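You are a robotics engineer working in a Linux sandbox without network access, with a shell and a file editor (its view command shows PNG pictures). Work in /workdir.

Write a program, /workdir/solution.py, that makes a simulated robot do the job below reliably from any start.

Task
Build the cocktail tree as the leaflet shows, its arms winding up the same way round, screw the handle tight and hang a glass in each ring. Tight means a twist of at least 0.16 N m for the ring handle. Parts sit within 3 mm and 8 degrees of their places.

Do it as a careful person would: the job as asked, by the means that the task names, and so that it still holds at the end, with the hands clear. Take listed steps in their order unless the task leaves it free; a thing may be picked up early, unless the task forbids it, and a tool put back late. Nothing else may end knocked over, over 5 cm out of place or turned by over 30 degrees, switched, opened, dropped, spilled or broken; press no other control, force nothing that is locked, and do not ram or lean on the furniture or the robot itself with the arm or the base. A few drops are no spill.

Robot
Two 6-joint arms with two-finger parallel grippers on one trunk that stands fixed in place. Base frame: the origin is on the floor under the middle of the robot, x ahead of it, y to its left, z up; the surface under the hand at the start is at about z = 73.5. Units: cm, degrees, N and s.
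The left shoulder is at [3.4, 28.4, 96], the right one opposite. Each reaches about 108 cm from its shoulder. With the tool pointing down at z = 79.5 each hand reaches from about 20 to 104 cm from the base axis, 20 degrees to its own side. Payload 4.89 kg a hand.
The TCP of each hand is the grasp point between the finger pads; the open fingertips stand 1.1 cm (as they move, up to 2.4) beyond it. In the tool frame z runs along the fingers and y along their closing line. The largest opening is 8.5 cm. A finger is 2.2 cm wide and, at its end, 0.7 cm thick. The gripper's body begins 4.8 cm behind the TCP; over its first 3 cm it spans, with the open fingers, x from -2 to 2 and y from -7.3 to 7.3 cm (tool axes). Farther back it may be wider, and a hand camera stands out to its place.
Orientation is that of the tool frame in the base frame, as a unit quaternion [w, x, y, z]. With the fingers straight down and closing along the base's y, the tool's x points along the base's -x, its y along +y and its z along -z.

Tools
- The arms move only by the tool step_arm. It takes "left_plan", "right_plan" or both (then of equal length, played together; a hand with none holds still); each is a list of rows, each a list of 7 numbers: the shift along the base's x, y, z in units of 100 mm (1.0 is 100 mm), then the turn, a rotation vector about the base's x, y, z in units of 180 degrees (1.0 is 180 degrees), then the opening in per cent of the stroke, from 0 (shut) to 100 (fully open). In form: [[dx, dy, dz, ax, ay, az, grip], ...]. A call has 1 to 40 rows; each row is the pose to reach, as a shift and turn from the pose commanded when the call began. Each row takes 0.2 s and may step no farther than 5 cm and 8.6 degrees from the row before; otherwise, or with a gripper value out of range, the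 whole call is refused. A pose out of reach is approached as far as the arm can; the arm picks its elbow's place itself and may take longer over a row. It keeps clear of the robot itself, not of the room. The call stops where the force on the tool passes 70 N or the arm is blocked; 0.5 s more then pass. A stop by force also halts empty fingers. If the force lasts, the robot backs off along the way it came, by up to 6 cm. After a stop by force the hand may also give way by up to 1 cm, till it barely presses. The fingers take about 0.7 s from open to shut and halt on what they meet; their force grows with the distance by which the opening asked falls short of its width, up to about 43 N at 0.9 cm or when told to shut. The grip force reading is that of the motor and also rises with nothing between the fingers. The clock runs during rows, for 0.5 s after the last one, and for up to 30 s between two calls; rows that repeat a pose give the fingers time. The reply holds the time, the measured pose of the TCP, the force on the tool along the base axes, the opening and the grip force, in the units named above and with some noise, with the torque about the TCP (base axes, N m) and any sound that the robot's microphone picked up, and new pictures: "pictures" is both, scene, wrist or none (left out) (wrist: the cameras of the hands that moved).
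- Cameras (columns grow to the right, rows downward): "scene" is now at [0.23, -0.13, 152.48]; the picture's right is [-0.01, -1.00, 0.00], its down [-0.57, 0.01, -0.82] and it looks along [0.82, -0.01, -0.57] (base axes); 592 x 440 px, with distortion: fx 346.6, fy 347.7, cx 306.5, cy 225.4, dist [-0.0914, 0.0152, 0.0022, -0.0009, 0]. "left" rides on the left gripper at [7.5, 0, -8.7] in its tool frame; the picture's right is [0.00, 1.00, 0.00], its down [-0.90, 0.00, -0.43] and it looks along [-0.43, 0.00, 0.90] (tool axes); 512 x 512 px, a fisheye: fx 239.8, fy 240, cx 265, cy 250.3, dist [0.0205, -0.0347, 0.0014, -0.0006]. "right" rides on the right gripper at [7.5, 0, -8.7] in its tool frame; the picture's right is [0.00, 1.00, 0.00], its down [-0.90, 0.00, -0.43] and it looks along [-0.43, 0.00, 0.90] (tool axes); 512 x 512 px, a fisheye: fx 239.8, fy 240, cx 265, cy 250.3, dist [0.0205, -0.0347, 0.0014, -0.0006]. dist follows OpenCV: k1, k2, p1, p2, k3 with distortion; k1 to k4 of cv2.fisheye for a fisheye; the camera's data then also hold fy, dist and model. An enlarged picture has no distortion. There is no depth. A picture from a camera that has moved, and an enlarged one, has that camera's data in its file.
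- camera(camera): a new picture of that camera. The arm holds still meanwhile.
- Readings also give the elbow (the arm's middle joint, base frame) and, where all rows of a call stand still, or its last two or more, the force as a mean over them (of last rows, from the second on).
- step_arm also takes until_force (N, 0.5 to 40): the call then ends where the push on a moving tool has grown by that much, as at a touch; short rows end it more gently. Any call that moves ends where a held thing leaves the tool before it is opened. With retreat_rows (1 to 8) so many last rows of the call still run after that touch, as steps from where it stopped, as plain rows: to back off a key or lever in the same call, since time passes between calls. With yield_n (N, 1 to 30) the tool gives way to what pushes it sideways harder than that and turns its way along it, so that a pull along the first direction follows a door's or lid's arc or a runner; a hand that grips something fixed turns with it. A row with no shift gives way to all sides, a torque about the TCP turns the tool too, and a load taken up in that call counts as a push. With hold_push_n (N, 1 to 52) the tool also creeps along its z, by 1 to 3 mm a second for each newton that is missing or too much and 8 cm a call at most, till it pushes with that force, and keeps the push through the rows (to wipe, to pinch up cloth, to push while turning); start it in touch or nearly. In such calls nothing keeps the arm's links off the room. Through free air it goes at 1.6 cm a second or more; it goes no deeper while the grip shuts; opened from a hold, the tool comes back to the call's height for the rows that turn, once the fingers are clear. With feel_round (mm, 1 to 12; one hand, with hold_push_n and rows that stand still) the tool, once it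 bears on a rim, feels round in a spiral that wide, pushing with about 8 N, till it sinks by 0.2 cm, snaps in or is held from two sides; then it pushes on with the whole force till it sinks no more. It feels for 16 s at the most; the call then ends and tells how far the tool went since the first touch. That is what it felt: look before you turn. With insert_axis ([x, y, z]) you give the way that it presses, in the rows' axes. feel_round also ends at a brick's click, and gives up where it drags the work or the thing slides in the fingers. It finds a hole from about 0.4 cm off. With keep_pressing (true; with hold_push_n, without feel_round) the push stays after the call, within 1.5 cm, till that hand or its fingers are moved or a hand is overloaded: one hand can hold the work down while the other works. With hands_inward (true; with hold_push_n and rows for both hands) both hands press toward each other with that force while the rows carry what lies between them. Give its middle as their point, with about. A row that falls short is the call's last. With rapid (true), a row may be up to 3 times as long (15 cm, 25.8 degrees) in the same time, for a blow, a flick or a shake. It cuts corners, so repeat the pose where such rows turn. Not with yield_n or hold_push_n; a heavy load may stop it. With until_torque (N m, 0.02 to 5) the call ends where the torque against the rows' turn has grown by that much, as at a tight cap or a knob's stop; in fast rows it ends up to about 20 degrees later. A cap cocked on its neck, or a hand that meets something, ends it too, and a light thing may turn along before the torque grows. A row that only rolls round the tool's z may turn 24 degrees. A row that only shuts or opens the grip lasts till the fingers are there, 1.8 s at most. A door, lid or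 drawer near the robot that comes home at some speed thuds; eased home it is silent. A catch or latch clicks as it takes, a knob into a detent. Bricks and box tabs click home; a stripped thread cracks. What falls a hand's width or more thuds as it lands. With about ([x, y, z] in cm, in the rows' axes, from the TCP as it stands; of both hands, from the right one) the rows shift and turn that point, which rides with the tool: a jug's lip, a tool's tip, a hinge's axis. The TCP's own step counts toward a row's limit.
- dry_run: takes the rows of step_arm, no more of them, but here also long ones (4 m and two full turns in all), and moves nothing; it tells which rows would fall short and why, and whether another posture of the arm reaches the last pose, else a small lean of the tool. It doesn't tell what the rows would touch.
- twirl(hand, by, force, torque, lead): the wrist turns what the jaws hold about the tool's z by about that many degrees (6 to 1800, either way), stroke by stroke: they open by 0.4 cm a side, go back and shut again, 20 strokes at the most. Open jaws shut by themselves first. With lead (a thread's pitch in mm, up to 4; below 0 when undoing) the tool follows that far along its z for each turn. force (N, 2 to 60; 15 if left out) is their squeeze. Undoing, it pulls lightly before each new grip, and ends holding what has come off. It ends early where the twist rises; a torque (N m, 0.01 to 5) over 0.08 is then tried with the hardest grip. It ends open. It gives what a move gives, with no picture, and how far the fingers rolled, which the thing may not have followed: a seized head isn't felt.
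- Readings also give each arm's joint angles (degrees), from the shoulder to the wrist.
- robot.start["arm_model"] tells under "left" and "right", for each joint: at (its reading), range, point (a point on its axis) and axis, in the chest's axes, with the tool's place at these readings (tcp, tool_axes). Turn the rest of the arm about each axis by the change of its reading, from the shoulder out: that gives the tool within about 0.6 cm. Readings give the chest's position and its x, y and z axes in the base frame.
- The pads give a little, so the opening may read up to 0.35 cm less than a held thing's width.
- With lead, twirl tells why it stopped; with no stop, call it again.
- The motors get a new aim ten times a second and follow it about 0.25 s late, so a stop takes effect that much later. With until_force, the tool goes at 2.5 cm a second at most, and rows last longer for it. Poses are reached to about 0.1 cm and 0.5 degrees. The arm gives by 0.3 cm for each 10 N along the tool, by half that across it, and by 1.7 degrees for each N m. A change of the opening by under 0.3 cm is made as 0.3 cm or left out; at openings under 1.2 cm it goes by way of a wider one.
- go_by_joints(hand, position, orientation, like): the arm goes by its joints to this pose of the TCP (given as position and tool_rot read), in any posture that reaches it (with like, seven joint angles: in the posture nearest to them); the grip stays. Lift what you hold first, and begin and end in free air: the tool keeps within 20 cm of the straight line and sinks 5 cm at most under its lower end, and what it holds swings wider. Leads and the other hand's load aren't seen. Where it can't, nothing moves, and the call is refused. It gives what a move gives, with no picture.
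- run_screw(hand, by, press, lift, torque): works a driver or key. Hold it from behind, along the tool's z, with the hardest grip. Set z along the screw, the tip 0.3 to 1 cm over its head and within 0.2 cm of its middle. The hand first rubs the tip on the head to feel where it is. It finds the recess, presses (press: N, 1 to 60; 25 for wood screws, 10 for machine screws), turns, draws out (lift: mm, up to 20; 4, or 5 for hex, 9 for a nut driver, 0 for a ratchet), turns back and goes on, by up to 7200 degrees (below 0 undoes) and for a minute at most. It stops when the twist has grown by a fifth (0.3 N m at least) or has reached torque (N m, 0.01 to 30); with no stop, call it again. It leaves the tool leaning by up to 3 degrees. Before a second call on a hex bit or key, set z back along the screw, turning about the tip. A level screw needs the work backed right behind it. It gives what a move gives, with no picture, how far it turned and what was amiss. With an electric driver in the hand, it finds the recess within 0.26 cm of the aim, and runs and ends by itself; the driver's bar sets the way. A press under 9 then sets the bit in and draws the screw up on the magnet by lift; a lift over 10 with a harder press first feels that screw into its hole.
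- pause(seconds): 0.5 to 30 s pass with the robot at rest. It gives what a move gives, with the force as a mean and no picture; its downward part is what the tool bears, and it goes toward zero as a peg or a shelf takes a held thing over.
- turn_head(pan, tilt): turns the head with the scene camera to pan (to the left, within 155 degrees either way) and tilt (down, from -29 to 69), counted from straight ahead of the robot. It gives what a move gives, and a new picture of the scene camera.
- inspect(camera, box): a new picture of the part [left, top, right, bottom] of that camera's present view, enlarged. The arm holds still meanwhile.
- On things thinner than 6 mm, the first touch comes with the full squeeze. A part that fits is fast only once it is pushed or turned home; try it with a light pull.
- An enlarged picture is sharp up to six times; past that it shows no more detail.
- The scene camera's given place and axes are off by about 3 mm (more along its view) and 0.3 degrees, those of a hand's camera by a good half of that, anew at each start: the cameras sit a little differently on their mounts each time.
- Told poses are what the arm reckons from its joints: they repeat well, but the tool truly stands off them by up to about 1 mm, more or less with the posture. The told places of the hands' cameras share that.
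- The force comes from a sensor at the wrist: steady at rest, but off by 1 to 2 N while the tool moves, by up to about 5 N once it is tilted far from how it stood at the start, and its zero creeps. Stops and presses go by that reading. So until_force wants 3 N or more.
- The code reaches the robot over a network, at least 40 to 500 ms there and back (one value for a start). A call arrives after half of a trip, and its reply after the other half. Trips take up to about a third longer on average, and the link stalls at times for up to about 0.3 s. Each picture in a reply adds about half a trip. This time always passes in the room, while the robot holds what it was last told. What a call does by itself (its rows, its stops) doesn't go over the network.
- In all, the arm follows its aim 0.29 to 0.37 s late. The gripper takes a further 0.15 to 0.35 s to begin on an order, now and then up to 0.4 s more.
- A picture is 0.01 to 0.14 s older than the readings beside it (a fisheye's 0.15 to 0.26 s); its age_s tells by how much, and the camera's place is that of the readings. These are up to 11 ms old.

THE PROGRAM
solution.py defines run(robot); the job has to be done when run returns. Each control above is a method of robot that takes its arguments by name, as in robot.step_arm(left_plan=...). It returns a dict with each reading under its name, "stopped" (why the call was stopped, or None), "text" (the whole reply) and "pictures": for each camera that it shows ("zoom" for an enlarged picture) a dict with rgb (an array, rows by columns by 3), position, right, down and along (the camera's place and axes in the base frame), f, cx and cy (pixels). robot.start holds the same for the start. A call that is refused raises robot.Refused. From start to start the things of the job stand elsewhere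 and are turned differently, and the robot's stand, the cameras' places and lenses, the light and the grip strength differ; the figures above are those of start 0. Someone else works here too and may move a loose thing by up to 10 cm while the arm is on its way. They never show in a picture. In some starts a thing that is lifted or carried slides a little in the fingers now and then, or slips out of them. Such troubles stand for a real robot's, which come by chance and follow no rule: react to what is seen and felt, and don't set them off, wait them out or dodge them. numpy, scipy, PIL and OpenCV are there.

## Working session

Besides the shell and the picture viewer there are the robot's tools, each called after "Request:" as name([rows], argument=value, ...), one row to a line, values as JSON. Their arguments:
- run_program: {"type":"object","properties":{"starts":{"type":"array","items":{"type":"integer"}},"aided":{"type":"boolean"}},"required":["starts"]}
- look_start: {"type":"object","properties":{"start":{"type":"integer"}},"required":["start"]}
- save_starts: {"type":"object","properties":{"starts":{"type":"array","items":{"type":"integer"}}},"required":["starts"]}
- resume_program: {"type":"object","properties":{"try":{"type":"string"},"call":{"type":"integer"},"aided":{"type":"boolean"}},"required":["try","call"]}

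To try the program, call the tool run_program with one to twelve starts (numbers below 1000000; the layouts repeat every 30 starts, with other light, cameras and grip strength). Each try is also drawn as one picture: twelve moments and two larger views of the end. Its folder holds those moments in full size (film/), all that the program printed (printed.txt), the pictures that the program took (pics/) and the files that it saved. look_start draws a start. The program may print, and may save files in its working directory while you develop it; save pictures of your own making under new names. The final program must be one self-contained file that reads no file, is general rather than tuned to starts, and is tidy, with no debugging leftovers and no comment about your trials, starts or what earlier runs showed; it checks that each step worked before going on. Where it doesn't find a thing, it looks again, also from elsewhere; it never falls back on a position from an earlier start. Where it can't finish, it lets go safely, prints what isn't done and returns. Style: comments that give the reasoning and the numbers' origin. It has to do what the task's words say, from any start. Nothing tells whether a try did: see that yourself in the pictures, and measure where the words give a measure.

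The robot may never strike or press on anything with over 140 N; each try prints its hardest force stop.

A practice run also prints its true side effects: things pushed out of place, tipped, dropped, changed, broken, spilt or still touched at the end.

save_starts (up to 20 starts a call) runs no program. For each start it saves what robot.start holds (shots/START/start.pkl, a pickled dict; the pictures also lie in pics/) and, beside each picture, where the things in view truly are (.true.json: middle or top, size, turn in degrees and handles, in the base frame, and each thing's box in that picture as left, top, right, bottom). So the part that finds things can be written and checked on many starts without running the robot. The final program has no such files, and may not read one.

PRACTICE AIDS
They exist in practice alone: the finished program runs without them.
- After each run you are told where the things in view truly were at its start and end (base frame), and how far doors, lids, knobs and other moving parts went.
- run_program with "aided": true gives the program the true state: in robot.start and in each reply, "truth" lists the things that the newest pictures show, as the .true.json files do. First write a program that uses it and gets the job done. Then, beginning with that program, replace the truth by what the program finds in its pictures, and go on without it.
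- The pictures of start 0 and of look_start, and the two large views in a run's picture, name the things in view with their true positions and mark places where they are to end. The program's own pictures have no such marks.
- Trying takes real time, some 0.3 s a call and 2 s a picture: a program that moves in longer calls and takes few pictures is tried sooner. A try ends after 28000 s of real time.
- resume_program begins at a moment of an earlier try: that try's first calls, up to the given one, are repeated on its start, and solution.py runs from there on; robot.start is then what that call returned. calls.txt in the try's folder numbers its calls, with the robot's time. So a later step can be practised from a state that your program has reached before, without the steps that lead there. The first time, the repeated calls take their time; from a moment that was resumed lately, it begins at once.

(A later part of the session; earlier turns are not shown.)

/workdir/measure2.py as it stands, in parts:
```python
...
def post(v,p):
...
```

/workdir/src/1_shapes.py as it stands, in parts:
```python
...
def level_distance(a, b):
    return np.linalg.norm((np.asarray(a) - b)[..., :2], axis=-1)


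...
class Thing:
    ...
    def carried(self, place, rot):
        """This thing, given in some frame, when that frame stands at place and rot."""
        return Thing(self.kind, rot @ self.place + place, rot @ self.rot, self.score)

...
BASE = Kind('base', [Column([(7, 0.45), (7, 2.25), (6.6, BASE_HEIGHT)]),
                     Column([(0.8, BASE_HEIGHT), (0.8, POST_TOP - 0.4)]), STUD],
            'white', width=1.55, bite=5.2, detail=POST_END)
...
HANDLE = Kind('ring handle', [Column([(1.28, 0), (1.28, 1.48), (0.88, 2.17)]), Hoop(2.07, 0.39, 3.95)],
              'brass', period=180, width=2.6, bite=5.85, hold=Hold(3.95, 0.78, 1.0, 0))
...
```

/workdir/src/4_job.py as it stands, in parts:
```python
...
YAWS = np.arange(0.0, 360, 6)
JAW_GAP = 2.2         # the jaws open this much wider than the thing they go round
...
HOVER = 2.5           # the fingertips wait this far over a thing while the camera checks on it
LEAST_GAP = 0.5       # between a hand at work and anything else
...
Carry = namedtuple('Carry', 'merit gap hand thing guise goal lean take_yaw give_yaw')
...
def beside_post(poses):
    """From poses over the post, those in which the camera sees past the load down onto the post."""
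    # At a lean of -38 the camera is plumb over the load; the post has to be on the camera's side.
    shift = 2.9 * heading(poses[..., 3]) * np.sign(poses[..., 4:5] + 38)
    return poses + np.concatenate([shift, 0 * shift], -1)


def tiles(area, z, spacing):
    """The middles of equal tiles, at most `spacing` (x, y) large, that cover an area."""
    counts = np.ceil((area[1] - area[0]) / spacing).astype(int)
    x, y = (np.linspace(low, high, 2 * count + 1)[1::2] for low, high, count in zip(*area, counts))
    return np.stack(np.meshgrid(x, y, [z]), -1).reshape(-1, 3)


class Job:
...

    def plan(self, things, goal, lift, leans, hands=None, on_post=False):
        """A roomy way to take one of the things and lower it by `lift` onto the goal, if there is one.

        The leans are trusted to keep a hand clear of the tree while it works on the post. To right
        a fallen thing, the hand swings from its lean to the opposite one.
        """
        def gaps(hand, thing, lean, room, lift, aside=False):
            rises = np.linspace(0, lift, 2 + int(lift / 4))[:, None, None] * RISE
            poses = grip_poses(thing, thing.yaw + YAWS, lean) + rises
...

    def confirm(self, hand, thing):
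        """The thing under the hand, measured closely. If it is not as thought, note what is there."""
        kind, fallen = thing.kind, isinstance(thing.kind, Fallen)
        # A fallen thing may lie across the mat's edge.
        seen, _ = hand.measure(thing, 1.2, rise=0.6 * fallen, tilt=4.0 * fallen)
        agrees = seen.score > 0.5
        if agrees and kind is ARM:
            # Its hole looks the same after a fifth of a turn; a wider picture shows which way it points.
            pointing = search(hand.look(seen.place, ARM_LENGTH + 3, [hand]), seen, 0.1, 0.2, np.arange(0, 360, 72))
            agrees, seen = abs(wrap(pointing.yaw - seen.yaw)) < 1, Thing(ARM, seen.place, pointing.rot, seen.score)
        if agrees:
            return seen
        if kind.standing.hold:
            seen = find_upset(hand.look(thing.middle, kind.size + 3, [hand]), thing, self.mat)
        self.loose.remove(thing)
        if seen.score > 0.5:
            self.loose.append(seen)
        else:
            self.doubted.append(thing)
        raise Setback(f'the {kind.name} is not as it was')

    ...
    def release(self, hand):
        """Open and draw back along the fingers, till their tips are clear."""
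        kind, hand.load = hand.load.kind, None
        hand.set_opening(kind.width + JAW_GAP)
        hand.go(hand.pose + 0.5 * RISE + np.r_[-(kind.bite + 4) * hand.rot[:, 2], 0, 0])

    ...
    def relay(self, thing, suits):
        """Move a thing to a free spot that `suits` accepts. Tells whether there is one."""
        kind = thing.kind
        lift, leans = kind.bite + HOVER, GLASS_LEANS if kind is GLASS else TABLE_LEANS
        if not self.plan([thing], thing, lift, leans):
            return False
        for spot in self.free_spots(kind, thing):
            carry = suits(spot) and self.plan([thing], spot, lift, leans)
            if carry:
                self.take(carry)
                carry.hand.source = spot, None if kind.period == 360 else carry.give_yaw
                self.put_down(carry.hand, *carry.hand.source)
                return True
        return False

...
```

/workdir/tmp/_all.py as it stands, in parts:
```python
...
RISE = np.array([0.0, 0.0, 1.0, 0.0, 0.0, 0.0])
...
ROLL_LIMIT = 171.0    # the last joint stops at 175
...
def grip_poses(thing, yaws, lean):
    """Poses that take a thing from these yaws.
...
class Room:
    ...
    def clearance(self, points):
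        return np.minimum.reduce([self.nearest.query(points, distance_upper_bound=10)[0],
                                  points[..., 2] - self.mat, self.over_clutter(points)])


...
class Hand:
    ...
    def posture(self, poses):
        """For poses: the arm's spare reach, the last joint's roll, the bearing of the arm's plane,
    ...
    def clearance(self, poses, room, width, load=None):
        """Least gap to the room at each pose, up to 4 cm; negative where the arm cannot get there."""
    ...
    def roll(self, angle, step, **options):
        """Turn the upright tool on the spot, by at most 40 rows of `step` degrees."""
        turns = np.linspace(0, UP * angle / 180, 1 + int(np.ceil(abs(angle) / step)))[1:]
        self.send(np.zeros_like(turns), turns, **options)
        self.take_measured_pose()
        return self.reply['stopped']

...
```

```bash
cd /workdir && sed -i 's/np.r_\[-(kind.bite + 4) \* hand.rot\[:, 2\], 0, 0\])/np.r_[-(kind.bite + 4) * hand.rot[:, 2], 0, 0, 0])/' src/4_job.py && grep -n "0, 0\]" src/*.py | head -20; cat tmp/mock.py; cat tmp/m4.py; cat tmp/m1.py; cat tmp/sum.sh; cat mkdev.sh; cat dev_hook.py; nproc
```

```text
src/1_shapes.py:225:        outline, _ = Thing(standing, np.zeros(3), rot).outline(np.array([1000.0, 0, 0]), 0.2)
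src/1_shapes.py:240:                self.guises += [guise.carried(self.middle * [2, 0, 0], spin(180)) for guise in self.guises]
src/3_motion.py:116:        self.rest = np.r_[self.shoulder + [42, 14 * self.outward, 8], 0, 0, 0]
src/4_job.py:24:NUDGES = 0.15 * np.array([[0, 0, 0], [0, 0, 0], [1, 0, 0], [-1, 0, 0], [0, 1, 0], [0, -1, 0]])
src/4_job.py:349:        hand.go(hand.pose + 0.5 * RISE + np.r_[-(kind.bite + 4) * hand.rot[:, 2], 0, 0, 0])
"""Mock run of the job with perfect perception: checks plans (and routes) after a push."""
import sys,time
sys.path.insert(0,'/workdir')
from devlib import *
from scipy.spatial.transform import Rotation
np.set_printoptions(precision=1,suppress=True,linewidth=200)
S=source()
ROUTES=True
def setpose(h,p):
    h.pose=np.array(p);h.reply=dict(h.reply);h.reply[h.side+'_position']=p[:3].copy()
    h.reply[h.side+'_tool_rot']=np.roll(Rotation.from_matrix(S.attitude(h.pose)).as_quat(),1)
def play(h,poses,**o):
    sp,roll,_,_=h.posture(poses)
    if sp.min()<0 or abs(roll).max()>174: LOG.append('UNREACH %s %s'%(h.side,poses[sp.argmin()]))
    setpose(h,poses[-1])
S.Hand.play=play
S.Hand.grips=property(lambda h:True)
_route=S.Hand.route
def route(h,goal,room):
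    if not ROUTES: setpose(h,h.unwound(goal));return []
    t=time.time();r=_route(h,goal,room)
    if time.time()-t>8: LOG.append('slowroute %.0f'%(time.time()-t))
    return r
S.Hand.route=route
S.Hand.measure=lambda h,t,*a,**k:(S.Thing(t.kind,t.place,t.rot,.8),None)
for n in ('survey','check_load','find_post','find_tree'): setattr(S.Job,n,lambda *a,**k:None)
S.Job.confirm=lambda J,h,t:t
def lower(J,h,goal,yaw=None,force=0): h.go(h.pose_for(goal,yaw));return 0
S.Job.lower=lower
def start_handle(J):
    part=S.Thing(S.HANDLE,S.UP*S.STACK_TOP)
    h=J.fetch(J.on_tree(part),S.STUD_TOP+.7-S.STACK_TOP,[0],[J.screwing_hand],True).hand
    yaw=h.posture(S.grip_poses(J.on_tree(part),0,0))[2]+160
    J.bring_over_post(h,part,yaw,np.zeros(3));lower(J,h,J.on_tree(part),yaw);J.built.append(part);h.load=None;h.set_opening(S.RING_CLEARED)
S.Job.start_handle=start_handle
_take=S.Job.take
def take(J,c):
    LOG.append('%s:%s(%.0f,%.0f)%s l%.0f b%.0f g%.1f'%(c.hand.side[0],c.thing.kind.name.split()[-1][:3]+'F'*isinstance(c.thing.kind,S.Fallen),*c.thing.place[:2],'' if S.level_distance(c.goal.place,J.base.place)<10 else '>(%.0f,%.0f)%s'%(*c.goal.place[:2],'F'*isinstance(c.goal.kind,S.Fallen)),c.lean,c.guise.tilt,c.gap));_take(J,c)
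S.Job.take=take
LOG=[]
def steps(J):
    parts=S.stack_places()
    st=[(J.thread,p) for p in parts]+[(J.start_handle,)]+[(J.hang_glass,p) for p in parts if p.kind is S.ARM]
    return st[len(J.built):]
def load_job(ck):
    J=from_ck(S,ck)
    for h in J.hands: h.load=None;setpose(h,h.rest)
    return J
def finish(J,until=None):
    del LOG[:]
    for st in steps(J):
        try: st[0](*st[1:])
        except S.Setback as e: return 'FAIL %s'%e
        if until and until(J): break
    return 'ok'
def push(J,thing,direction,dist,fall):
    """returns the moved thing or None if it collides / leaves the table"""
    d=S.heading(float(direction))
    if fall:
        kind=[k for k in S.FALLEN if k.standing is thing.kind][0]
        new=S.Thing(kind,thing.place,S.spin(direction+180.))
        new=new.shifted((thing.place+dist*d-new.middle)*[1,1,0])
    else: new=thing.shifted(dist*d)
    sk=new.skin
    if sk[:,0].min()<60 or sk[:,0].max()>101 or sk[:,1].min()<-40 or sk[:,1].max()>55: return None
    room=J.room(thing)
    for s in np.linspace(.3,1,5):
        if room.nearest.query(thing.shifted(s*dist*d).skin)[0].min()<.6: return None
    if room.nearest.query(sk)[0].min()<.6: return None
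    J.loose.remove(thing);J.note([new])
    return new if new in J.loose else None
import sys;sys.path.insert(0,'/workdir/tmp')
import mock;from mock import *
mock.ROUTES=False
rng=np.random.default_rng(int(sys.argv[1]))
def done(J): return any(p.kind is S.SLEEVE for p in J.built)
if sys.argv[1]=='0':
    J=load_job('runs/032_start45/ck_121.pkl');t=time.time();r=finish(J,done);print('case 45',r,' | '.join(LOG),'%.0fs'%(time.time()-t),flush=True)
while True:
    J=load_job('runs/032_start45/ck_045.pkl')
    g=[t for t in J.loose if t.kind is S.SLEEVE][0]
    new=S.Thing(S.FALLEN[0],g.place,S.spin(rng.uniform(0,360)))
    new=new.shifted((g.place+rng.uniform(0,10)*S.heading(rng.uniform(0,360))-new.middle)*[1,1,0])
    if J.room(g).nearest.query(new.skin)[0].min()<.35 or new.skin[:,0].max()>100: continue
    J.loose.remove(g);J.note([new])
    t=time.time();r=finish(J,done)
    print('fallen sleeve',new.middle[:2],round(new.yaw),r,' | '.join(l for l in LOG),'%.0fs'%(time.time()-t),flush=True)
import sys;sys.path.insert(0,'/workdir/tmp')
import mock;from mock import *
half=int(sys.argv[1])
glasses=[t for t in load_job('runs/025_start35/ck_354.pkl').loose]
n=0
for g in glasses:
  for d in range(0,360,30):
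    n+=1
    if n%2!=half: continue
    J=load_job('runs/025_start35/ck_425.pkl');J.loose=[g]
    new=push(J,g,d,9.5,True)
    if not new: continue
    t=time.time();r=finish(J)
    print(g.place[:2],d,r,' | '.join(LOG),'%.0fs'%(time.time()-t),flush=True)
#!/bin/bash
cat "$@" | awk '{k=$1" "$2; if($0~/FAIL/)f[k]++; n[k]++} END{for(k in n) print k, n[k], "fail", f[k]+0}'
cat "$@" | grep FAIL | sed 's/there is no.*its place//' | cut -c1-150 | head -${N:-12}
cat "$@" | awk '{t=$NF+0; if(t>m)m=t} END{print "max secs",m}'
#!/bin/bash
# usage: ./mkdev.sh [stop_step|0] [checkpoint.pkl] [extra dev file]
cd /workdir
echo "_STOP = ${1:-0}" > tmp/opts.py
if [ -n "$2" ] && [ "$2" != "-" ]; then echo "_RESUME = '$(base64 -w0 $2)'" >> tmp/opts.py; fi
./build.sh tmp/opts.py tmp/quiet.py dev_hook.py $3
# ======== DEV HOOK ========
import time as _time, pickle as _pickle, base64 as _b64, traceback as _tb, sys as _sys
np.set_printoptions(precision=2, suppress=True, linewidth=220)
_D = dict(calls=0, truth=[], n=0, t0=_time.time(), clock=0, job=None)
_KINDS = {k.name: k for k in (BASE, POST_END, SLEEVE, SPACER, ARM, COLLAR, HANDLE, GLASS, RING, PEG)}
class _Proxy:
    def __init__(s, r): s._r = r; s.start = r.start; s.Refused = r.Refused
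    def __getattr__(s, name):
        f = getattr(s._r, name)
        def g(**kw):
            r = f(**kw); _D['calls'] += 1; _D['clock'] = r.get('clock', _D['clock'])
            if r.get('truth'): _D['truth'] = r['truth']
            snd = [l[:120] for l in r.get('text', '').split('\n') if any(w in l.lower() for w in ('sound', 'heard', 'thud', 'crack', 'click', 'microphone'))]
            if snd: print('      SOUND', snd)
            if name not in ('step_arm', 'inspect', 'turn_head', 'pause'): print('   ', name, {k: v for k, v in kw.items()}, '->', r['text'][:400].replace('\n', ' | '))
            return r
        return g
_play = Hand.play
def _play2(self, poses, **o):
    r = _play(self, poses, **o)
    err = self.place - poses[-1][:3]
    print('  c%d %s %s n%d %s e%s F%s T%s w%.2f/%.0f %s' % (_D['calls'], self.side[0], poses[-1], len(poses), o or '', err, self.reading('wrist_force'), self.reading('wrist_torque'), self.reading('width'), self.reading('grasp_force'), (r or '').replace('the force on the tool changed by as much as was asked','FORCE').replace('the commanded pose now lies','')[:100]))
    return r
Hand.play = _play2
_roll = Hand.roll
def _roll2(self, angle, step, **o):
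    r = _roll(self, angle, step, **o)
    print('  c%d SCREW %d -> %s F%s T%s %s' % (_D['calls'], angle, self.pose, self.reading('wrist_force'), self.reading('wrist_torque'), (r or '')[:70]))
    return r
Hand.roll = _roll2
def _truth_err(t):
    name = {'glass': 'cordial glass'}.get(t.kind.name, t.kind.name); best = ''
    c = []
    for x in _D['truth']:
        if isinstance(x, dict) and x.get('name') == name and 'centre' in x: c.append(t.middle - np.array(x['centre']))
    return min(c, key=np.linalg.norm) if c else ''
def _overlay(pic, things, tag):
    im = np.ascontiguousarray(pic.rgb[..., ::-1]).copy()
    for t in things:
        pts, _ = t.outline(pic.eye, max(0.05, 6 / pic.scale(t.middle)), [o for o in pic.others if o is not t])
        for u in pic.project(pts): cv2.circle(im, (int(u[0] * 8), int(u[1] * 8)), 6, (0, 0, 255), -1, cv2.LINE_AA, 3)
    cv2.putText(im, tag, (5, 18), 0, 0.55, (255, 255, 0), 2, cv2.LINE_AA)
    cv2.imwrite('ov_%03d.jpg' % _D['calls'], im, [1, 88])
_locate = locate
def locate(picture, thing, *a, **k):
    t = _locate(picture, thing, *a, **k)
    print('  c%d SEE %s %s yaw %.1f tilt %.1f score %.2f moved %s %.1f truth-err %s' % (_D['calls'], t.kind.name, t.place, t.yaw, t.tilt, t.score, t.place - thing.place, wrap(t.yaw - thing.yaw), _truth_err(t)))
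    _overlay(picture, [t], 'c%d %s %.2f' % (_D['calls'], t.kind.name, t.score))
    return t
_find_tree = Job.find_tree
def _find_tree2(self, reach):
    t0 = _time.time(); global refine; r0 = refine
    def r(pics, t, *a):
        s = r0(pics, t, *a); print('  c%d SEE tree %s yaw %.1f score %.2f was %s %.1f %.1fs' % (_D['calls'], s.place, s.yaw, s.score, self.base.place, self.base.yaw, _time.time() - t0)); _overlay(pics[0], [s], 'c%d tree' % _D['calls']); return s
    refine = r
    try: _find_tree(self, reach)
    finally: refine = r0
Job.find_tree = _find_tree2
_check = Job.check_load
def _check2(self, hand):
    a = hand.load; _check(self, hand); b = hand.load
    print('      LOAD %s shift %s turn %s held %s err %s' % (b.kind.name, b.place - a.place, np.degrees(Rotation.from_matrix(b.rot @ a.rot.T).as_rotvec()), hand.held.place, _truth_err(hand.held)))
Job.check_load = _check2
_survey = Job.survey
def _survey2(self, *a):
    t0 = _time.time(); old = list(self.loose); _survey(self, *a)
    same = [t for t in self.loose if any(o.kind is t.kind and level_distance(o.place, t.place) < 1 for o in old)]
    print('  c%d STOCK %.1fs kept %d (min %.2f) new:' % (_D['calls'], _time.time() - t0, len(same), min([t.score for t in same] + [1])), ' '.join('%s%s(%.1f,%.1f,%.0f|%.2f)' % ('F' * isinstance(t.kind, Fallen), t.kind.name.split()[-1][:3], *t.place[:2], t.yaw, t.score) for t in self.loose if t not in same))
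Job.survey = _survey2
_upset = find_upset
def find_upset(picture, thing, h):
    t = _upset(picture, thing, h)
    print('  c%d UPSET %s %s dir %.0f tilt %.1f w %.2f score %.2f' % (_D['calls'], t.kind.name, t.place, t.yaw, getattr(t.kind, 'inside', t).tilt, t.kind.width, t.score))
    _overlay(picture, [t], 'c%d upset %.2f' % (_D['calls'], t.score))
    return t
_take = Job.take
def _take2(self, c):
    print('      TAKE %s %s %s -> %s %s lean %.0f bank %.0f yaw %.0f->%.0f gap %.1f' % (c.hand.side, c.thing.kind.name, c.thing.place, c.goal.kind.name, c.goal.place, c.lean, c.guise.tilt, c.take_yaw, c.give_yaw, c.gap))
    _take(self, c)
Job.take = _take2
def _enc(o):
    if isinstance(o, Thing) and isinstance(o.kind, Fallen):
        r = Rotation.from_matrix(o.kind.inside.rot).as_euler('zyz', degrees=True)
        return ('T', (o.kind.standing.name, r[1], r[0]), o.place.tolist(), o.rot.tolist())
    if isinstance(o, Thing): return ('T', o.kind.name, o.place.tolist(), o.rot.tolist())
    if isinstance(o, Hand): return ('H', o.side)
    if isinstance(o, list): return [_enc(x) for x in o]
    if isinstance(o, dict) and 'rgb' in o: return {**o, 'rgb': o['rgb'].shape}
    return o
def _dec(o, job):
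    if isinstance(o, tuple) and isinstance(o[0], str) and o[0] == 'T': return Thing(_KINDS[o[1]] if isinstance(o[1], str) else Fallen(_KINDS[o[1][0]], *o[1][1:]), o[2], np.array(o[3]))
    if isinstance(o, tuple) and isinstance(o[0], str) and o[0] == 'H': return job.hands[o[1] == 'right']
    if isinstance(o, list): return [_dec(x, job) for x in o]
    if isinstance(o, dict) and 'rgb' in o: return {**o, 'rgb': np.zeros(o['rgb'], np.uint8)}
    return o
_HF = ('load', 'opening', 'aim', 'pose', 'lens', 'camera_place', 'camera_axes', 'mount_error')
def _checkpoint(job):
    st = dict(job={k: _enc(v) for k, v in vars(job).items() if k not in ('robot', 'hands')}, hands=[{k: _enc(getattr(h, k)) for k in _HF} for h in job.hands], calls=_D['calls'], n=_D['n'])
    open('ck_%03d.pkl' % _D['calls'], 'wb').write(_pickle.dumps(st))
_attempt = Job.attempt
_RESUME = globals().get('_RESUME')
def _attempt2(self, step, *a):
    _D['n'] += 1
    if _RESUME and _D['n'] <= _D['skip']: return True
    print('STEP %d %s %s  [call %d, clock %.0f, real %.0f]' % (_D['n'], step.__name__, ' '.join(getattr(getattr(x, 'kind', None), 'name', getattr(x, 'side', '')) for x in a), _D['calls'], _D['clock'], _time.time() - _D['t0']))
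    r = _attempt(self, step, *a)
    if step.__name__ == 'calibrate': print('  mount', a[0].mount_error, 'mat %.2f' % self.mat, 'head', self.head_error)
    if r: _checkpoint(self)
    if _D['n'] == globals().get('_STOP'): raise SystemExit
    return r
Job.attempt = _attempt2
_init = Job.__init__
def _init2(self, robot):
    if _RESUME:
        st = _pickle.loads(_b64.b64decode(_RESUME))
        robot.start = dict(robot.start); robot.start['pictures'] = {s: _dec(h['lens'], None) for s, h in zip(('left', 'right'), st['hands'])}
    _init(self, robot); _D['job'] = self
    if _RESUME:
        for k, v in st['job'].items(): setattr(self, k, _dec(v, self))
        self.area = np.array(self.area)
        if not self.pegs: self.pegs = [Thing(PEG, [69.8, 43.4, self.mat])]
        if self.on_mat is None: self.on_mat = np.array([[67.5, -32.7], [95.5, 50.5]])
        for h, d in zip(self.hands, st['hands']):
            for k, v in d.items(): setattr(h, k, _dec(v, self))
            h.pose = np.r_[h.pose, 0][:6]
        _D['calls'], _D['skip'] = st['calls'], st['n']
Job.__init__ = _init2
_run = run
def run(robot):
    try: _run(_Proxy(robot))
    except SystemExit: pass
    except Exception: _tb.print_exc(file=_sys.stdout)
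    print('END calls %d clock %.0f real %.0f' % (_D['calls'], _D['clock'], _time.time() - _D['t0']))
2
```

```bash
cd /workdir && sed -n 1,60p devlib.py; (timeout 400 python tmp/m4.py 0 > tmp/o0.txt 2>&1 &  timeout 400 python tmp/m4.py 1 > tmp/o1.txt 2>&1; wait); grep -h -A8 Traceback tmp/o0.txt tmp/o1.txt | head -30; cat tmp/o0.txt tmp/o1.txt | cut -c1-200 | head -70
```

```text
import glob,json,types,sys
import numpy as np, cv2
from PIL import Image
def source():
    m=types.ModuleType('S')
    src='\n\n'.join(open(f).read() for f in sorted(glob.glob('/workdir/src/[0-9]_*.py')))
    open('/workdir/tmp/_all.py','w').write(src)
    exec(compile(src,'/workdir/tmp/_all.py','exec'),m.__dict__)
    return m
def load(f):
    f=f[:-4] if f.endswith('.png') else f
    p=json.load(open(f+'.json'));p['rgb']=np.array(Image.open(f+'.png').convert('RGB'));return p
def draw(pic,things,z=1,label=True):
    im=cv2.resize(pic.rgb,None,fx=z,fy=z,interpolation=cv2.INTER_CUBIC)
    for t in things:
        pts,_=t.outline(pic.eye,max(0.05,5/pic.scale(t.middle)/z),[o for o in pic.others])
        for u in (pic.project(pts)+0.5)*z-0.5:
            cv2.circle(im,(int(u[0]*8),int(u[1]*8)),6,(255,0,0),-1,cv2.LINE_AA,3)
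        if label:
            u=pic.project(t.place)*z
            cv2.putText(im,'%s %.2f'%(t.kind.name[-6:],t.score),(int(u[0])-30,int(u[1])+28),0,0.42,(0,0,255),1,cv2.LINE_AA)
    return im
def from_ck(S,f,start='shots/0/start.pkl'):
    import pickle
    class R: pass
    R.start=pickle.load(open(start,'rb'))
    J=S.Job(R);st=pickle.load(open(f,'rb'))
    K={k.name:k for k in vars(S).values() if isinstance(k,S.Kind)};K['ring handle']=S.HANDLE
    def dec(o):
        if isinstance(o,tuple) and isinstance(o[0],str) and o[0]=='T': return S.Thing(K[o[1]] if isinstance(o[1],str) else S.Fallen(K[o[1][0]],*o[1][1:]),o[2],np.array(o[3]))
        if isinstance(o,tuple) and isinstance(o[0],str) and o[0]=='H': return J.hands[o[1]=='right']
        if isinstance(o,list): return [dec(x) for x in o]
        return o
    for k,v in st['job'].items(): setattr(J,k,dec(v))
    for h,d in zip(J.hands,st['hands']):
        for k,v in d.items(): setattr(h,k,dec(v))
        h.pose=np.r_[h.pose,0][:6]
    J.area=np.array(J.area)
    if J.on_mat is None: J.on_mat=np.array([[67.5,-32.7],[95.5,50.5]])
    if not J.pegs: J.pegs=[S.Thing(S.PEG,[69.8,43.4,J.mat])]
    return J
case 45 ok r:spa(83,-4)>(69,-5) l0 b0 g0.5 | r:spa(82,-13)>(72,-17) l-20 b0 g2.0 | r:sleF(82,-7)>(72,3)F l0 b0 g1.7 | l:sleF(72,3)>(72,3) l-45 b0 g3.0 | UNREACH left [72.4 -3.3 86.1 90.  45.   0. ] | 
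fallen sleeve [93.  -3.8] -131 ok l:sleF(91,-6)>(95,-5) l-45 b19 g0.6 | r:sle(95,-5) l-52 b0 g2.5 0s
fallen sleeve [90.4 -4.8] -51 ok r:sleF(92,-7)>(95,-5) l-45 b19 g0.6 | l:sle(95,-5) l-52 b0 g2.4 0s
fallen sleeve [82.1 -6.7] 63 FAIL there is no long sleeve that a hand can bring to its place  0s
fallen sleeve [94.6 -3.7] 108 FAIL there is no long sleeve that a hand can bring to its place r:col(90,-11)>(69,-13) l-20 b0 g1.3 3s
fallen sleeve [94.2 -4.6] -138 ok l:sleF(92,-6)>(95,-5) l-45 b19 g0.6 | r:sle(95,-5) l-52 b0 g2.5 0s
fallen sleeve [93.  -1.6] -112 ok r:sleF(92,-4)>(72,3)F l-20 b0 g1.0 | l:sleF(72,3)>(72,3) l-45 b0 g3.0 | UNREACH left [72.4 -3.3 86.1 90.  45.   0. ] | l:sle(72,3) l-52 b0 g3.0 5s
fallen sleeve [88.5  0.4] -100 ok r:sleF(88,-2)>(72,3)F l-34 b0 g1.3 | l:sleF(72,3)>(72,3) l-45 b0 g3.0 | UNREACH left [72.4 -3.3 86.1 90.  45.   0. ] | l:sle(72,3) l-52 b0 g3.0 7s
fallen sleeve [88.8 -6.1] -40 ok r:sleF(91,-8)>(95,-5) l-45 b0 g1.4 | l:sle(95,-5) l-52 b0 g2.4 0s
fallen sleeve [ 92.3 -12.6] 30 FAIL there is no long sleeve that a hand can bring to its place r:spa(83,-11)>(69,-9) l-20 b0 g2.3 5s
fallen sleeve [89. -4.] 121 ok r:col(90,-11)>(69,-13) l-20 b0 g1.3 | r:spa(83,-4)>(69,-5) l0 b0 g2.0 | l:sleF(88,-2)>(87,-1) l-45 b19 g1.2 | l:sle(87,-1) l-52 b0 g3.0 5s
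fallen sleeve [92.6 -3.8] -73 FAIL there is no long sleeve that a hand can bring to its place r:col(90,-11)>(69,-13) l-20 b0 g0.8 4s
fallen sleeve [92.1 -3.4] 146 ok r:sleF(90,-2)>(91,-1) l-45 b0 g1.1 | l:sle(91,-1) l-52 b0 g3.0 0s
fallen sleeve [89.  -7.1] -151 ok r:sleF(87,-8)>(72,3)F l-20 b0 g0.6 | l:sleF(72,3)>(72,3) l-45 b0 g3.0 | UNREACH left [72.4 -3.3 86.1 90.  45.   0. ] | l:sle(72,3) l-52 b0 g3.0 7s
fallen sleeve [96.1 -7.3] 38 FAIL there is no long sleeve that a hand can bring to its place  1s
fallen sleeve [ 88.6 -11.6] 149 ok r:sleF(87,-10)>(95,-5) l-45 b0 g1.0 | l:sle(95,-5) l-52 b0 g2.4 1s
fallen sleeve [90.3 -5.6] -24 ok r:sleF(92,-7)>(95,-5) l-45 b0 g2.4 | l:sle(95,-5) l-52 b0 g2.4 0s
fallen sleeve [90.9  0.3] -64 FAIL there is no long sleeve that a hand can bring to its place  2s
fallen sleeve [94.4 -6.4] -166 ok l:sleF(92,-7)>(95,-5) l-45 b0 g0.7 | r:sle(95,-5) l-52 b0 g2.5 0s
fallen sleeve [95.  -6.7] -87 FAIL there is no long sleeve that a hand can bring to its place r:col(90,-11)>(69,-13) l-34 b0 g0.6 3s
fallen sleeve [94.6 -5.4] 124 FAIL there is no long sleeve that a hand can bring to its place r:col(90,-11)>(69,-13) l-20 b0 g1.2 3s
fallen sleeve [90.5 -1.9] -158 ok l:sleF(88,-3)>(91,-1) l-45 b0 g2.6 | l:sle(91,-1) l-52 b0 g3.0 0s
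fallen sleeve [92.  -2.9] -40 ok r:sleF(94,-5)>(95,-5) l-45 b19 g0.7 | r:sle(95,-5) l-52 b0 g2.5 0s
fallen sleeve [95.6  2.2] -146 ok l:sleF(94,1)>(95,3) l-45 b0 g0.8 | l:sle(95,3) l-52 b0 g3.0 0s
fallen sleeve [92.4 -8.1] -64 ok r:sleF(93,-10)>(95,-5) l-45 b19 g0.7 | l:sle(95,-5) l-52 b0 g2.5 0s
fallen sleeve [93.6 -2.8] 4 ok l:sleF(96,-3)>(95,-1) l-45 b0 g2.4 | l:sle(95,-1) l-52 b0 g2.7 0s
fallen sleeve [91.2 -5.4] -20 ok r:sleF(94,-6)>(95,-5) l-45 b0 g1.7 | l:sle(95,-5) l-52 b0 g2.5 0s
fallen sleeve [ 92.  -14.1] 176 FAIL there is no long sleeve that a hand can bring to its place r:col(90,-11)>(95,-1) l-34 b0 g0.6 | r:spa(83,-11)>(69,-9) l-20 b0 g2.4 7s
fallen sleeve [92.2 -6.5] 111 FAIL there is no long sleeve that a hand can bring to its place r:spa(83,-4)>(69,-5) l0 b0 g2.4 4s
fallen sleeve [87.6 -0.3] -43 ok r:sleF(89,-2)>(72,3)F l-20 b0 g1.6 | l:sleF(72,3)>(72,3) l-45 b0 g3.0 | UNREACH left [72.4 -3.3 86.1 90.  45.   0. ] | l:sle(72,3) l-52 b0 g3.0 6s
fallen sleeve [91.7 -1.6] -2 ok l:sleF(94,-2)>(95,-1) l45 b0 g1.0 | l:sle(95,-1) l-52 b0 g2.7 0s
fallen sleeve [92.  -2.6] -50 ok r:sleF(94,-4)>(95,-5) l-45 b19 g0.5 | l:sle(95,-5) l-52 b0 g2.5 0s
fallen sleeve [94.   1.7] -119 ok r:sleF(93,-0)>(72,3)F l-20 b0 g2.0 | l:sleF(72,3)>(72,3) l-45 b0 g3.0 | UNREACH left [72.4 -3.3 86.1 90.  45.   0. ] | l:sle(72,3) l-52 b0 g3.0 5s
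fallen sleeve [88.5 -4.8] -152 ok r:spa(83,-4)>(69,-5) l0 b0 g1.8 | l:sleF(86,-6)>(87,-1) l-45 b19 g1.8 | l:sle(87,-1) l-52 b0 g3.0 3s
fallen sleeve [91.3 -4.6] -172 ok l:sleF(89,-5)>(91,-1) l-45 b0 g1.1 | l:sle(91,-1) l-52 b0 g3.0 0s
fallen sleeve [90.4 -4.6] -154 ok l:sleF(88,-6)>(91,-1) l-45 b0 g0.6 | l:sle(91,-1) l-52 b0 g3.0 0s
fallen sleeve [87.9  0.9] -8 ok r:sleF(90,0)>(72,3)F l-20 b0 g1.7 | l:sleF(72,3)>(72,3) l-45 b0 g3.0 | UNREACH left [72.4 -3.3 86.1 90.  45.   0. ] | l:sle(72,3) l-52 b0 g3.0 6s
fallen sleeve [92.7  1.8] 68 FAIL there is no long sleeve that a hand can bring to its place  2s
fallen sleeve [90.2 -9.5] 26 FAIL there is no long sleeve that a hand can bring to its place r:spa(83,-11)>(69,-9) l0 b0 g0.8 | r:spa(83,-4)>(69,-1) l0 b0 g2.9 7s
fallen sleeve [94. -3.] 64 FAIL there is no long sleeve that a hand can bring to its place r:col(90,-11)>(69,-13) l-20 b0 g1.1 3s
fallen sleeve [89.7 -4. ] -99 ok r:sleF(89,-6)>(72,3)F l0 b0 g1.8 | l:sleF(72,3)>(72,3) l-45 b0 g3.0 | UNREACH left [72.4 -3.3 86.1 90.  45.   0. ] | l:sle(72,3) l-52 b0 g3.0 6s
fallen sleeve [94.4 -7. ] -46 ok r:sleF(96,-9)>(95,-5) l-45 b19 g0.8 | r:sle(95,-5) l-52 b0 g2.5 0s
fallen sleeve [96.8  2.1] -84 FAIL there is no long sleeve that a hand can bring to its place  1s
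fallen sleeve [90.9 -5. ] 26 ok l:sleF(93,-4)>(95,-5) l-45 b19 g0.7 | l:sle(95,-5) l-52 b0 g2.5 0s
fallen sleeve [93.  -0.2] -132 ok l:sleF(91,-2)>(91,-1) l-45 b19 g1.9 | l:sle(91,-1) l-52 b0 g3.0 0s
fallen sleeve [92.3  1. ] 33 ok l:sleF(94,2)>(95,3) l-45 b0 g1.5 | l:sle(95,3) l-52 b0 g3.0 0s
fallen sleeve [95.3 -4.8] -69 FAIL there is no long sleeve that a hand can bring to its place r:col(90,-11)>(69,-13) l-20 b0 g1.3 3s
fallen sleeve [ 93.4 -13.6] 66 FAIL there is no long sleeve that a hand can bring to its place r:col(90,-11)>(69,-13) l-20 b0 g0.7 4s
fallen sleeve [88.7 -1.1] -59 FAIL there is no long sleeve that a hand can bring to its place r:spa(83,-4)>(69,-5) l0 b0 g2.4 | r:col(90,-11)>(69,-13) l-20 b0 g2.1 7s
fallen sleeve [94.5 -4.5] 41 ok l:sleF(96,-3)>(95,-1) l-45 b19 g0.7 | l:sle(95,-1) l-52 b0 g2.7 0s
fallen sleeve [95.9  2. ] -92 FAIL there is no long sleeve that a hand can bring to its place  1s
fallen sleeve [94.6 -5. ] -56 FAIL there is no long sleeve that a hand can bring to its place r:col(90,-11)>(69,-13) l-20 b0 g1.3 3s
fallen sleeve [93.5 -8.1] -31 ok r:sleF(96,-9)>(91,-1)F l-20 b0 g0.5 | l:sleF(91,-1)>(91,-1) l-45 b19 g1.6 | l:sle(91,-1) l-52 b0 g3.0 4s
fallen sleeve [90.7 -7.4] -107 FAIL there is no long sleeve that a hand can bring to its place  0s
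fallen sleeve [89.7 -3.9] -155 ok l:sleF(87,-5)>(91,-1) l-45 b0 g0.7 | l:sle(91,-1) l-52 b0 g3.0 0s
fallen sleeve [94.6 -0.4] 153 ok l:sleF(92,1)>(91,-1) l-45 b19 g1.8 | l:sle(91,-1) l-52 b0 g3.0 0s
fallen sleeve [96.1 -3. ] -37 ok l:sleF(98,-5)>(95,-5) l-45 b19 g1.9 | r:sle(95,-5) l-52 b0 g2.5 0s
fallen sleeve [89.1 -3.4] 126 ok r:col(90,-11)>(69,-13) l-20 b0 g1.4 | r:spa(83,-4)>(69,-5) l0 b0 g2.1 | l:sleF(88,-1)>(87,-1) l-45 b19 g1.7 | l:sle(87,-1) l-52 b0 g3.0 5s
fallen sleeve [86.7 -6.8] -89 ok r:spa(83,-4)>(69,-5) l0 b0 g1.3 | r:col(90,-11)>(69,-13) l-20 b0 g1.3 | r:spa(83,-11)>(69,3) l0 b0 g0.8 | r:sleF(87,-9)>(87,-5)F l0 b0 g2.3 | l:sleF(87,-5)>(87,-5) l-4
fallen sleeve [89.   2.6] 46 FAIL there is no long sleeve that a hand can bring to its place r:spa(83,-4)>(69,-5) l0 b0 g2.4 4s
fallen sleeve [91.9 -1.6] -109 ok r:sleF(91,-4)>(72,3)F l-34 b0 g1.0 | l:sleF(72,3)>(72,3) l-45 b0 g3.0 | UNREACH left [72.4 -3.3 86.1 90.  45.   0. ] | l:sle(72,3) l-52 b0 g3.0 5s
fallen sleeve [88.7 -1.3] -117 ok r:sleF(88,-3)>(72,3)F l-34 b0 g0.9 | l:sleF(72,3)>(72,3) l-45 b0 g3.0 | UNREACH left [72.4 -3.3 86.1 90.  45.   0. ] | l:sle(72,3) l-52 b0 g3.0 6s
fallen sleeve [88.4 -4.6] -20 ok r:sleF(91,-6)>(95,-5) l-45 b0 g1.4 | l:sle(95,-5) l-52 b0 g2.4 0s
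fallen sleeve [91.6 -5.6] 9 ok l:sleF(94,-5)>(95,-5) l-45 b19 g1.4 | l:sle(95,-5) l-52 b0 g2.5 0s
fallen sleeve [91.4  1. ] -76 FAIL there is no long sleeve that a hand can bring to its place  2s
fallen sleeve [90.4 -4.6] -159 ok l:sleF(88,-5)>(91,-1) l-45 b0 g0.6 | l:sle(91,-1) l-52 b0 g3.0 0s
fallen sleeve [88.2 -5.6] 27 ok l:sleF(90,-5)>(72,3)F l-34 b0 g1.7 | l:sleF(72,3)>(72,3) l-45 b0 g3.0 | UNREACH left [72.4 -3.3 86.1 90.  45.   0. ] | l:sle(72,3) l-52 b0 g3.0 6s
fallen sleeve [89.7 -7.5] 49 ok r:sleF(91,-6)>(72,3)F l-20 b0 g1.7 | l:sleF(72,3)>(72,3) l-45 b0 g3.0 | UNREACH left [72.4 -3.3 86.1 90.  45.   0. ] | l:sle(72,3) l-52 b0 g3.0 6s
fallen sleeve [90.6 -1.1] -36 ok r:sleF(93,-3)>(91,-1) l-45 b19 g0.5 | l:sle(91,-1) l-52 b0 g3.0 0s
fallen sleeve [91.1 -4.4] 92 FAIL there is no long sleeve that a hand can bring to its place r:col(90,-11)>(69,-13) l-20 b0 g1.0 | r:spa(83,-4)>(69,-5) l0 b0 g2.4 6s
```

```bash
cd /workdir && grep -E "STEP|setback|slipped|STOCK|UPSET|TAKE|not seen|SOUND" runs/032_start48/log.txt | tail -62 | cut -c1-190; for d in runs/0[23]*; do f=$d/log.txt; [ -f $f ] || f=$d/printed.txt; grep -H "has slipped" $f 2>/dev/null | cut -c6-100; done
```

```text
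      TAKE left ring handle [69.7  44.03 74.36] -> ring handle [83.46 10.6  99.31] lean 0 yaw 91->426 gap 2.0
STEP 17 tighten_handle   [call 258, clock 564, real 962]
STEP 18 hang_glass ring arm  [call 320, clock 772, real 2018]
  c323 STOCK 9.5s kept 5 (min 0.56) new: 
      TAKE right glass [ 91.12 -28.57  74.36] -> glass [74.9  10.73 77.96] lean 15 yaw 312->354 gap 2.0
      SOUND ['heard: thud']
setback: the right hand was stopped: stopped in row 7 (right hand): the held thing left the tool; the commanded pose is now the measured one
the glass has slipped out of the fingers
  c353 STOCK 86.5s kept 4 (min 0.58) new: Fgla(103.9,14.0,-171|0.53)
  c356 STOCK 35.7s kept 5 (min 0.53) new: 
      TAKE right glass [ 91.25 -18.42  74.36] -> glass [74.9  10.73 77.96] lean 15 yaw 348->12 gap 2.0
STEP 19 hang_glass ring arm  [call 369, clock 906, real 2247]
  c373 STOCK 13.0s kept 3 (min 0.57) new: Fgla(94.9,-23.6,-1|0.53)
      TAKE right glass [ 81.48 -29.1   74.36] -> glass [80.71  2.6  80.96] lean 15 yaw 84->108 gap 2.0
setback: the right hand was stopped: stopped in row 6 (right hand): the held thing left the tool; the commanded pose is now the measured one
the glass has slipped out of the fingers
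  c386 STOCK 7.0s kept 4 (min 0.57) new: 
  c389 STOCK 2.1s kept 4 (min 0.58) new: 
      TAKE right glass [ 81.45 -29.05  74.36] -> glass [80.71  2.6  80.96] lean 15 yaw 84->108 gap 2.0
STEP 20 hang_glass ring arm  [call 402, clock 977, real 2360]
  c406 STOCK 2.2s kept 3 (min 0.56) new: 
      TAKE right glass [ 81.49 -18.94  74.36] -> glass [90.24  5.61 83.96] lean 45 yaw 60->78 gap 1.8
setback: the fingers missed the glass
  c417 STOCK 7.9s kept 3 (min 0.57) new: 
  c420 STOCK 3.0s kept 3 (min 0.57) new: 
      TAKE right glass [ 81.27 -18.74  74.36] -> glass [90.24  5.61 83.96] lean 45 yaw 60->78 gap 1.8
setback: the fingers missed the glass
  c431 STOCK 7.7s kept 3 (min 0.57) new: 
  c434 STOCK 2.9s kept 3 (min 0.57) new: 
      TAKE right glass [ 81.05 -18.69  74.36] -> glass [90.24  5.61 83.96] lean 45 yaw 60->78 gap 1.8
setback: the fingers missed the glass
  c445 STOCK 6.9s kept 3 (min 0.57) new: 
  c448 STOCK 2.3s kept 3 (min 0.58) new: 
      TAKE right glass [ 80.84 -18.42  74.36] -> glass [90.24  5.61 83.96] lean 45 yaw 126->78 gap 1.8
STEP 21 hang_glass ring arm  [call 462, clock 1088, real 2601]
  c466 STOCK 13.4s kept 1 (min 0.64) new: Fgla(108.2,-15.8,74|0.57)
      TAKE left glass [ 72.31 -23.5   74.36] -> glass [90.32 15.6  86.96] lean 30 yaw 246->276 gap 1.5
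STEP 22 hang_glass ring arm  [call 479, clock 1134, real 2674]
  c483 STOCK 2.5s kept 1 (min 0.57) new: 
setback: there is no glass that a hand can bring to its place
  c487 STOCK 6.8s kept 1 (min 0.58) new: 
  c490 STOCK 2.2s kept 1 (min 0.56) new: 
setback: there is no glass that a hand can bring to its place
  c494 STOCK 7.4s kept 1 (min 0.58) new: 
  c497 STOCK 2.5s kept 1 (min 0.59) new: 
setback: there is no glass that a hand can bring to its place
  c501 STOCK 6.6s kept 1 (min 0.58) new: 
  c504 STOCK 2.4s kept 1 (min 0.58) new: 
setback: there is no glass that a hand can bring to its place
  c508 STOCK 7.1s kept 1 (min 0.56) new: 
  c511 STOCK 2.1s kept 1 (min 0.57) new: 
setback: there is no glass that a hand can bring to its place
  c515 STOCK 6.8s kept 1 (min 0.57) new: 
  c518 STOCK 2.0s kept 1 (min 0.56) new: 
setback: there is no glass that a hand can bring to its place
  c522 STOCK 6.6s kept 1 (min 0.58) new: 
  c525 STOCK 1.9s kept 1 (min 0.57) new: 
setback: there is no glass that a hand can bring to its place
  c529 STOCK 6.4s kept 1 (min 0.58) new: 
  c532 STOCK 2.1s kept 1 (min 0.59) new: 
setback: there is no glass that a hand can bring to its place
STEP 23 clear_hands   [call 532, clock 1138, real 2798]
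023_start31/printed.txt:the glass has slipped out of the fingers
023_start32/printed.txt:the glass has slipped out of the fingers
023_start34/printed.txt:the ring handle has slipped out of the fingers
026_start31/printed.txt:the ring arm has slipped out of the fingers
028_start37/printed.txt:the long sleeve has slipped out of the fingers
028_start37/printed.txt:the ring handle has slipped out of the fingers
028_start37/printed.txt:the glass has slipped out of the fingers
028_start39/printed.txt:the ring handle has slipped out of the fingers
028_start44/printed.txt:the ring handle has slipped out of the fingers
029_start39/printed.txt:the ring handle has slipped out of the fingers
030_start39/log.txt:the ring handle has slipped out of the fingers
031_start39/log.txt:the long sleeve has slipped out of the fingers
032_start45/log.txt:the long sleeve has slipped out of the fingers
032_start47/log.txt:the ring arm has slipped out of the fingers
032_start48/log.txt:the glass has slipped out of the fingers
032_start48/log.txt:the glass has slipped out of the fingers
```

```bash
cd /workdir && python - <<'EOF'
import re
p='src/4_job.py';s=open(p).read()
a=s.index("    def plan(self, things");b=s.index("    def confirm(self")
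new='''    def holds(self, thing, leans, hands=None):
        """The hands, leans and guises in which a thing can be taken, each with its gaps and rolls."""
        kind = thing.kind
        room = self.room(thing, tree=kind is not BASE)
        for hand, lean, guise in itertools.product(hands or self.hands, leans, kind.guises):
            gaps, rolls = work_gaps(hand, guise.carried(thing.place, thing.rot), lean, room, kind.bite + HOVER)
            if kind is HANDLE or isinstance(kind, Fallen):
                gaps[YAWS % 180 != 0] = -9    # with its ring or its length between the fingers
            if kind is BASE:
                gaps[YAWS % 36 != 18] = -9    # with one pad on a side of the post
            if gaps.max() >= LEAST_GAP:
                yield hand, lean, guise, gaps, rolls

    def plan(self, things, goal, lift, leans, hands=None, on_post=False):
        """A roomy way to take one of the things and lower it by `lift` onto the goal, if there is one.

        The leans are trusted to keep a hand clear of the tree while it works on the post. To right
        a fallen thing, the hand swings from its lean to the opposite one.
        """
        def carries(thing):
            righting, room = thing.kind is not goal.kind, self.room(thing, tree=not on_post)
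            for hand, lean, guise, take, take_roll in self.holds(thing, leans, hands):
                give, give_roll = work_gaps(hand, goal, -lean if righting else lean, room, lift, on_post)
                both = np.minimum(np.minimum(take[:, None], give), 3.0)
                if righting:
                    both[YAWS != 180 * (lean > 0)] = -9    # from the side of its top
                if thing.kind is BASE or goal.kind.period == 360:
                    both[YAWS[:, None] != YAWS] = -9       # these must arrive at the goal's yaw
                # Of equally roomy ways, the plainest: little slant, little turning, the nearer hand.
                merit = (both - 9 * (both < LEAST_GAP) - 0.01 * abs(lean) - 0.08 * guise.tilt
                         - 0.002 * np.abs(take_roll[:, None] - give_roll)
                         - 0.01 * level_distance(thing.place, hand.shoulder))
                i, j = np.unravel_index(merit.argmax(), merit.shape)
                if both[i, j] >= LEAST_GAP:
                    yield Carry(merit[i, j], both[i, j], hand, thing, guise, goal, lean, YAWS[i], goal.yaw + YAWS[j])

        best = [max(carries(thing), key=lambda carry: carry.merit, default=None) for thing in things]
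        # Given room enough, the farthest thing goes first: the growing tree will be in its way.
        return max(filter(None, best), default=None,
                   key=lambda carry: min(carry.gap, 1.4) + 0.005 * level_distance(carry.thing.place, 0))

'''
s=s[:a]+new+s[b:]
s=s.replace('''def tiles(area, z, spacing):''','''def work_gaps(hand, thing, lean, room, lift, on_post=False):
    """For each of YAWS, a hand's least gap between gripping a thing and `lift` over that, and its roll."""
    rises = np.linspace(0, lift, 2 + int(lift / 4))[:, None, None] * RISE
    poses = grip_poses(thing, thing.yaw + YAWS, lean) + rises
    if on_post:
        poses = np.vstack([poses, beside_post(poses[-1:])])
    gaps = hand.clearance(np.vstack(poses), room, thing.kind.width + JAW_GAP).reshape(len(poses), -1)
    # Leave room to correct the yaw and the place by a little.
    spare, rolls, _, _ = hand.posture(poses)
    return np.min([gaps, 2 * spare - 1, (ROLL_LIMIT - 4 - np.abs(rolls)) / 3], axis=(0, 1)), rolls[0]


def tiles(area, z, spacing):''')
s=s.replace("if not self.plan([thing], thing, lift, leans):","if not any(self.holds(thing, leans)):")
open(p,'w').write(s)
EOF
grep -n "take_yaw" src/4_job.py dev_hook.py tmp/mock.py
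```

```text
src/4_job.py:31:Carry = namedtuple('Carry', 'merit gap hand thing guise goal lean take_yaw give_yaw')
src/4_job.py:323:        pose = grip_poses(carry.guise.carried(thing.place, thing.rot), carry.take_yaw, carry.lean)
src/4_job.py:327:        pose = grip_poses(same, carry.take_yaw + wrap(seen.yaw - thing.yaw), carry.lean)
src/4_job.py:490:        view = grip_poses(self.base, carry.take_yaw, STACK_LEAN) + (BASE.bite + HOVER) * RISE
src/4_job.py:491:        view[:3] -= 2.5 * heading(carry.take_yaw)
src/4_job.py:499:        pose = grip_poses(self.base, carry_to(goal).take_yaw, STACK_LEAN)
dev_hook.py:78:    print('      TAKE %s %s %s -> %s %s lean %.0f bank %.0f yaw %.0f->%.0f gap %.1f' % (c.hand.side, c.thing.kind.name, c.thing.place, c.goal.kind.name, c.goal.place, c.lean, c.guise.tilt, c.take_yaw, c.give_yaw, c.gap))
```

```bash
cd /workdir && python - <<'EOF'
p='src/4_job.py';s=open(p).read()
s=s.replace('''                    yield Carry(merit[i, j], both[i, j], hand, thing, guise, goal, lean, YAWS[i], goal.yaw + YAWS[j])
''','''                    yield Carry(merit[i, j], both[i, j], hand, thing, guise, goal, lean,
                                thing.yaw + guise.yaw + YAWS[i], goal.yaw + YAWS[j])
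''')
open(p,'w').write(s)
EOF
(timeout 300 python tmp/m4.py 0 > tmp/o0.txt 2>&1 &  timeout 300 python tmp/m4.py 1 > tmp/o1.txt 2>&1; wait); grep -h -A8 Traceback tmp/o0.txt tmp/o1.txt | head -30; N=30 tmp/sum.sh tmp/o0.txt tmp/o1.txt
```

```text
fallen sleeve 197 fail 8
case 45 1 fail 0
fallen sleeve [82.1 -6.7] 63 FAIL   0s
fallen sleeve [ 92.3 -12.6] 30 FAIL  r:spa(83,-11)>(69,-9) l-20 b0 g2.3 4s
fallen sleeve [ 92.  -14.1] 176 FAIL  r:col(90,-11)>(95,-1) l-34 b0 g0.6 | r:spa(83,-11)>(69,-9) l-20 b0 g2.4 6s
fallen sleeve [96.8  2.1] -84 FAIL   1s
fallen sleeve [90.7 -7.4] -107 FAIL   0s
fallen sleeve [81.1 -6.9] 27 FAIL   0s
fallen sleeve [85.5 -1.9] -102 FAIL   0s
fallen sleeve [ 92.5 -10.4] 98 FAIL   2s
max secs 14
```

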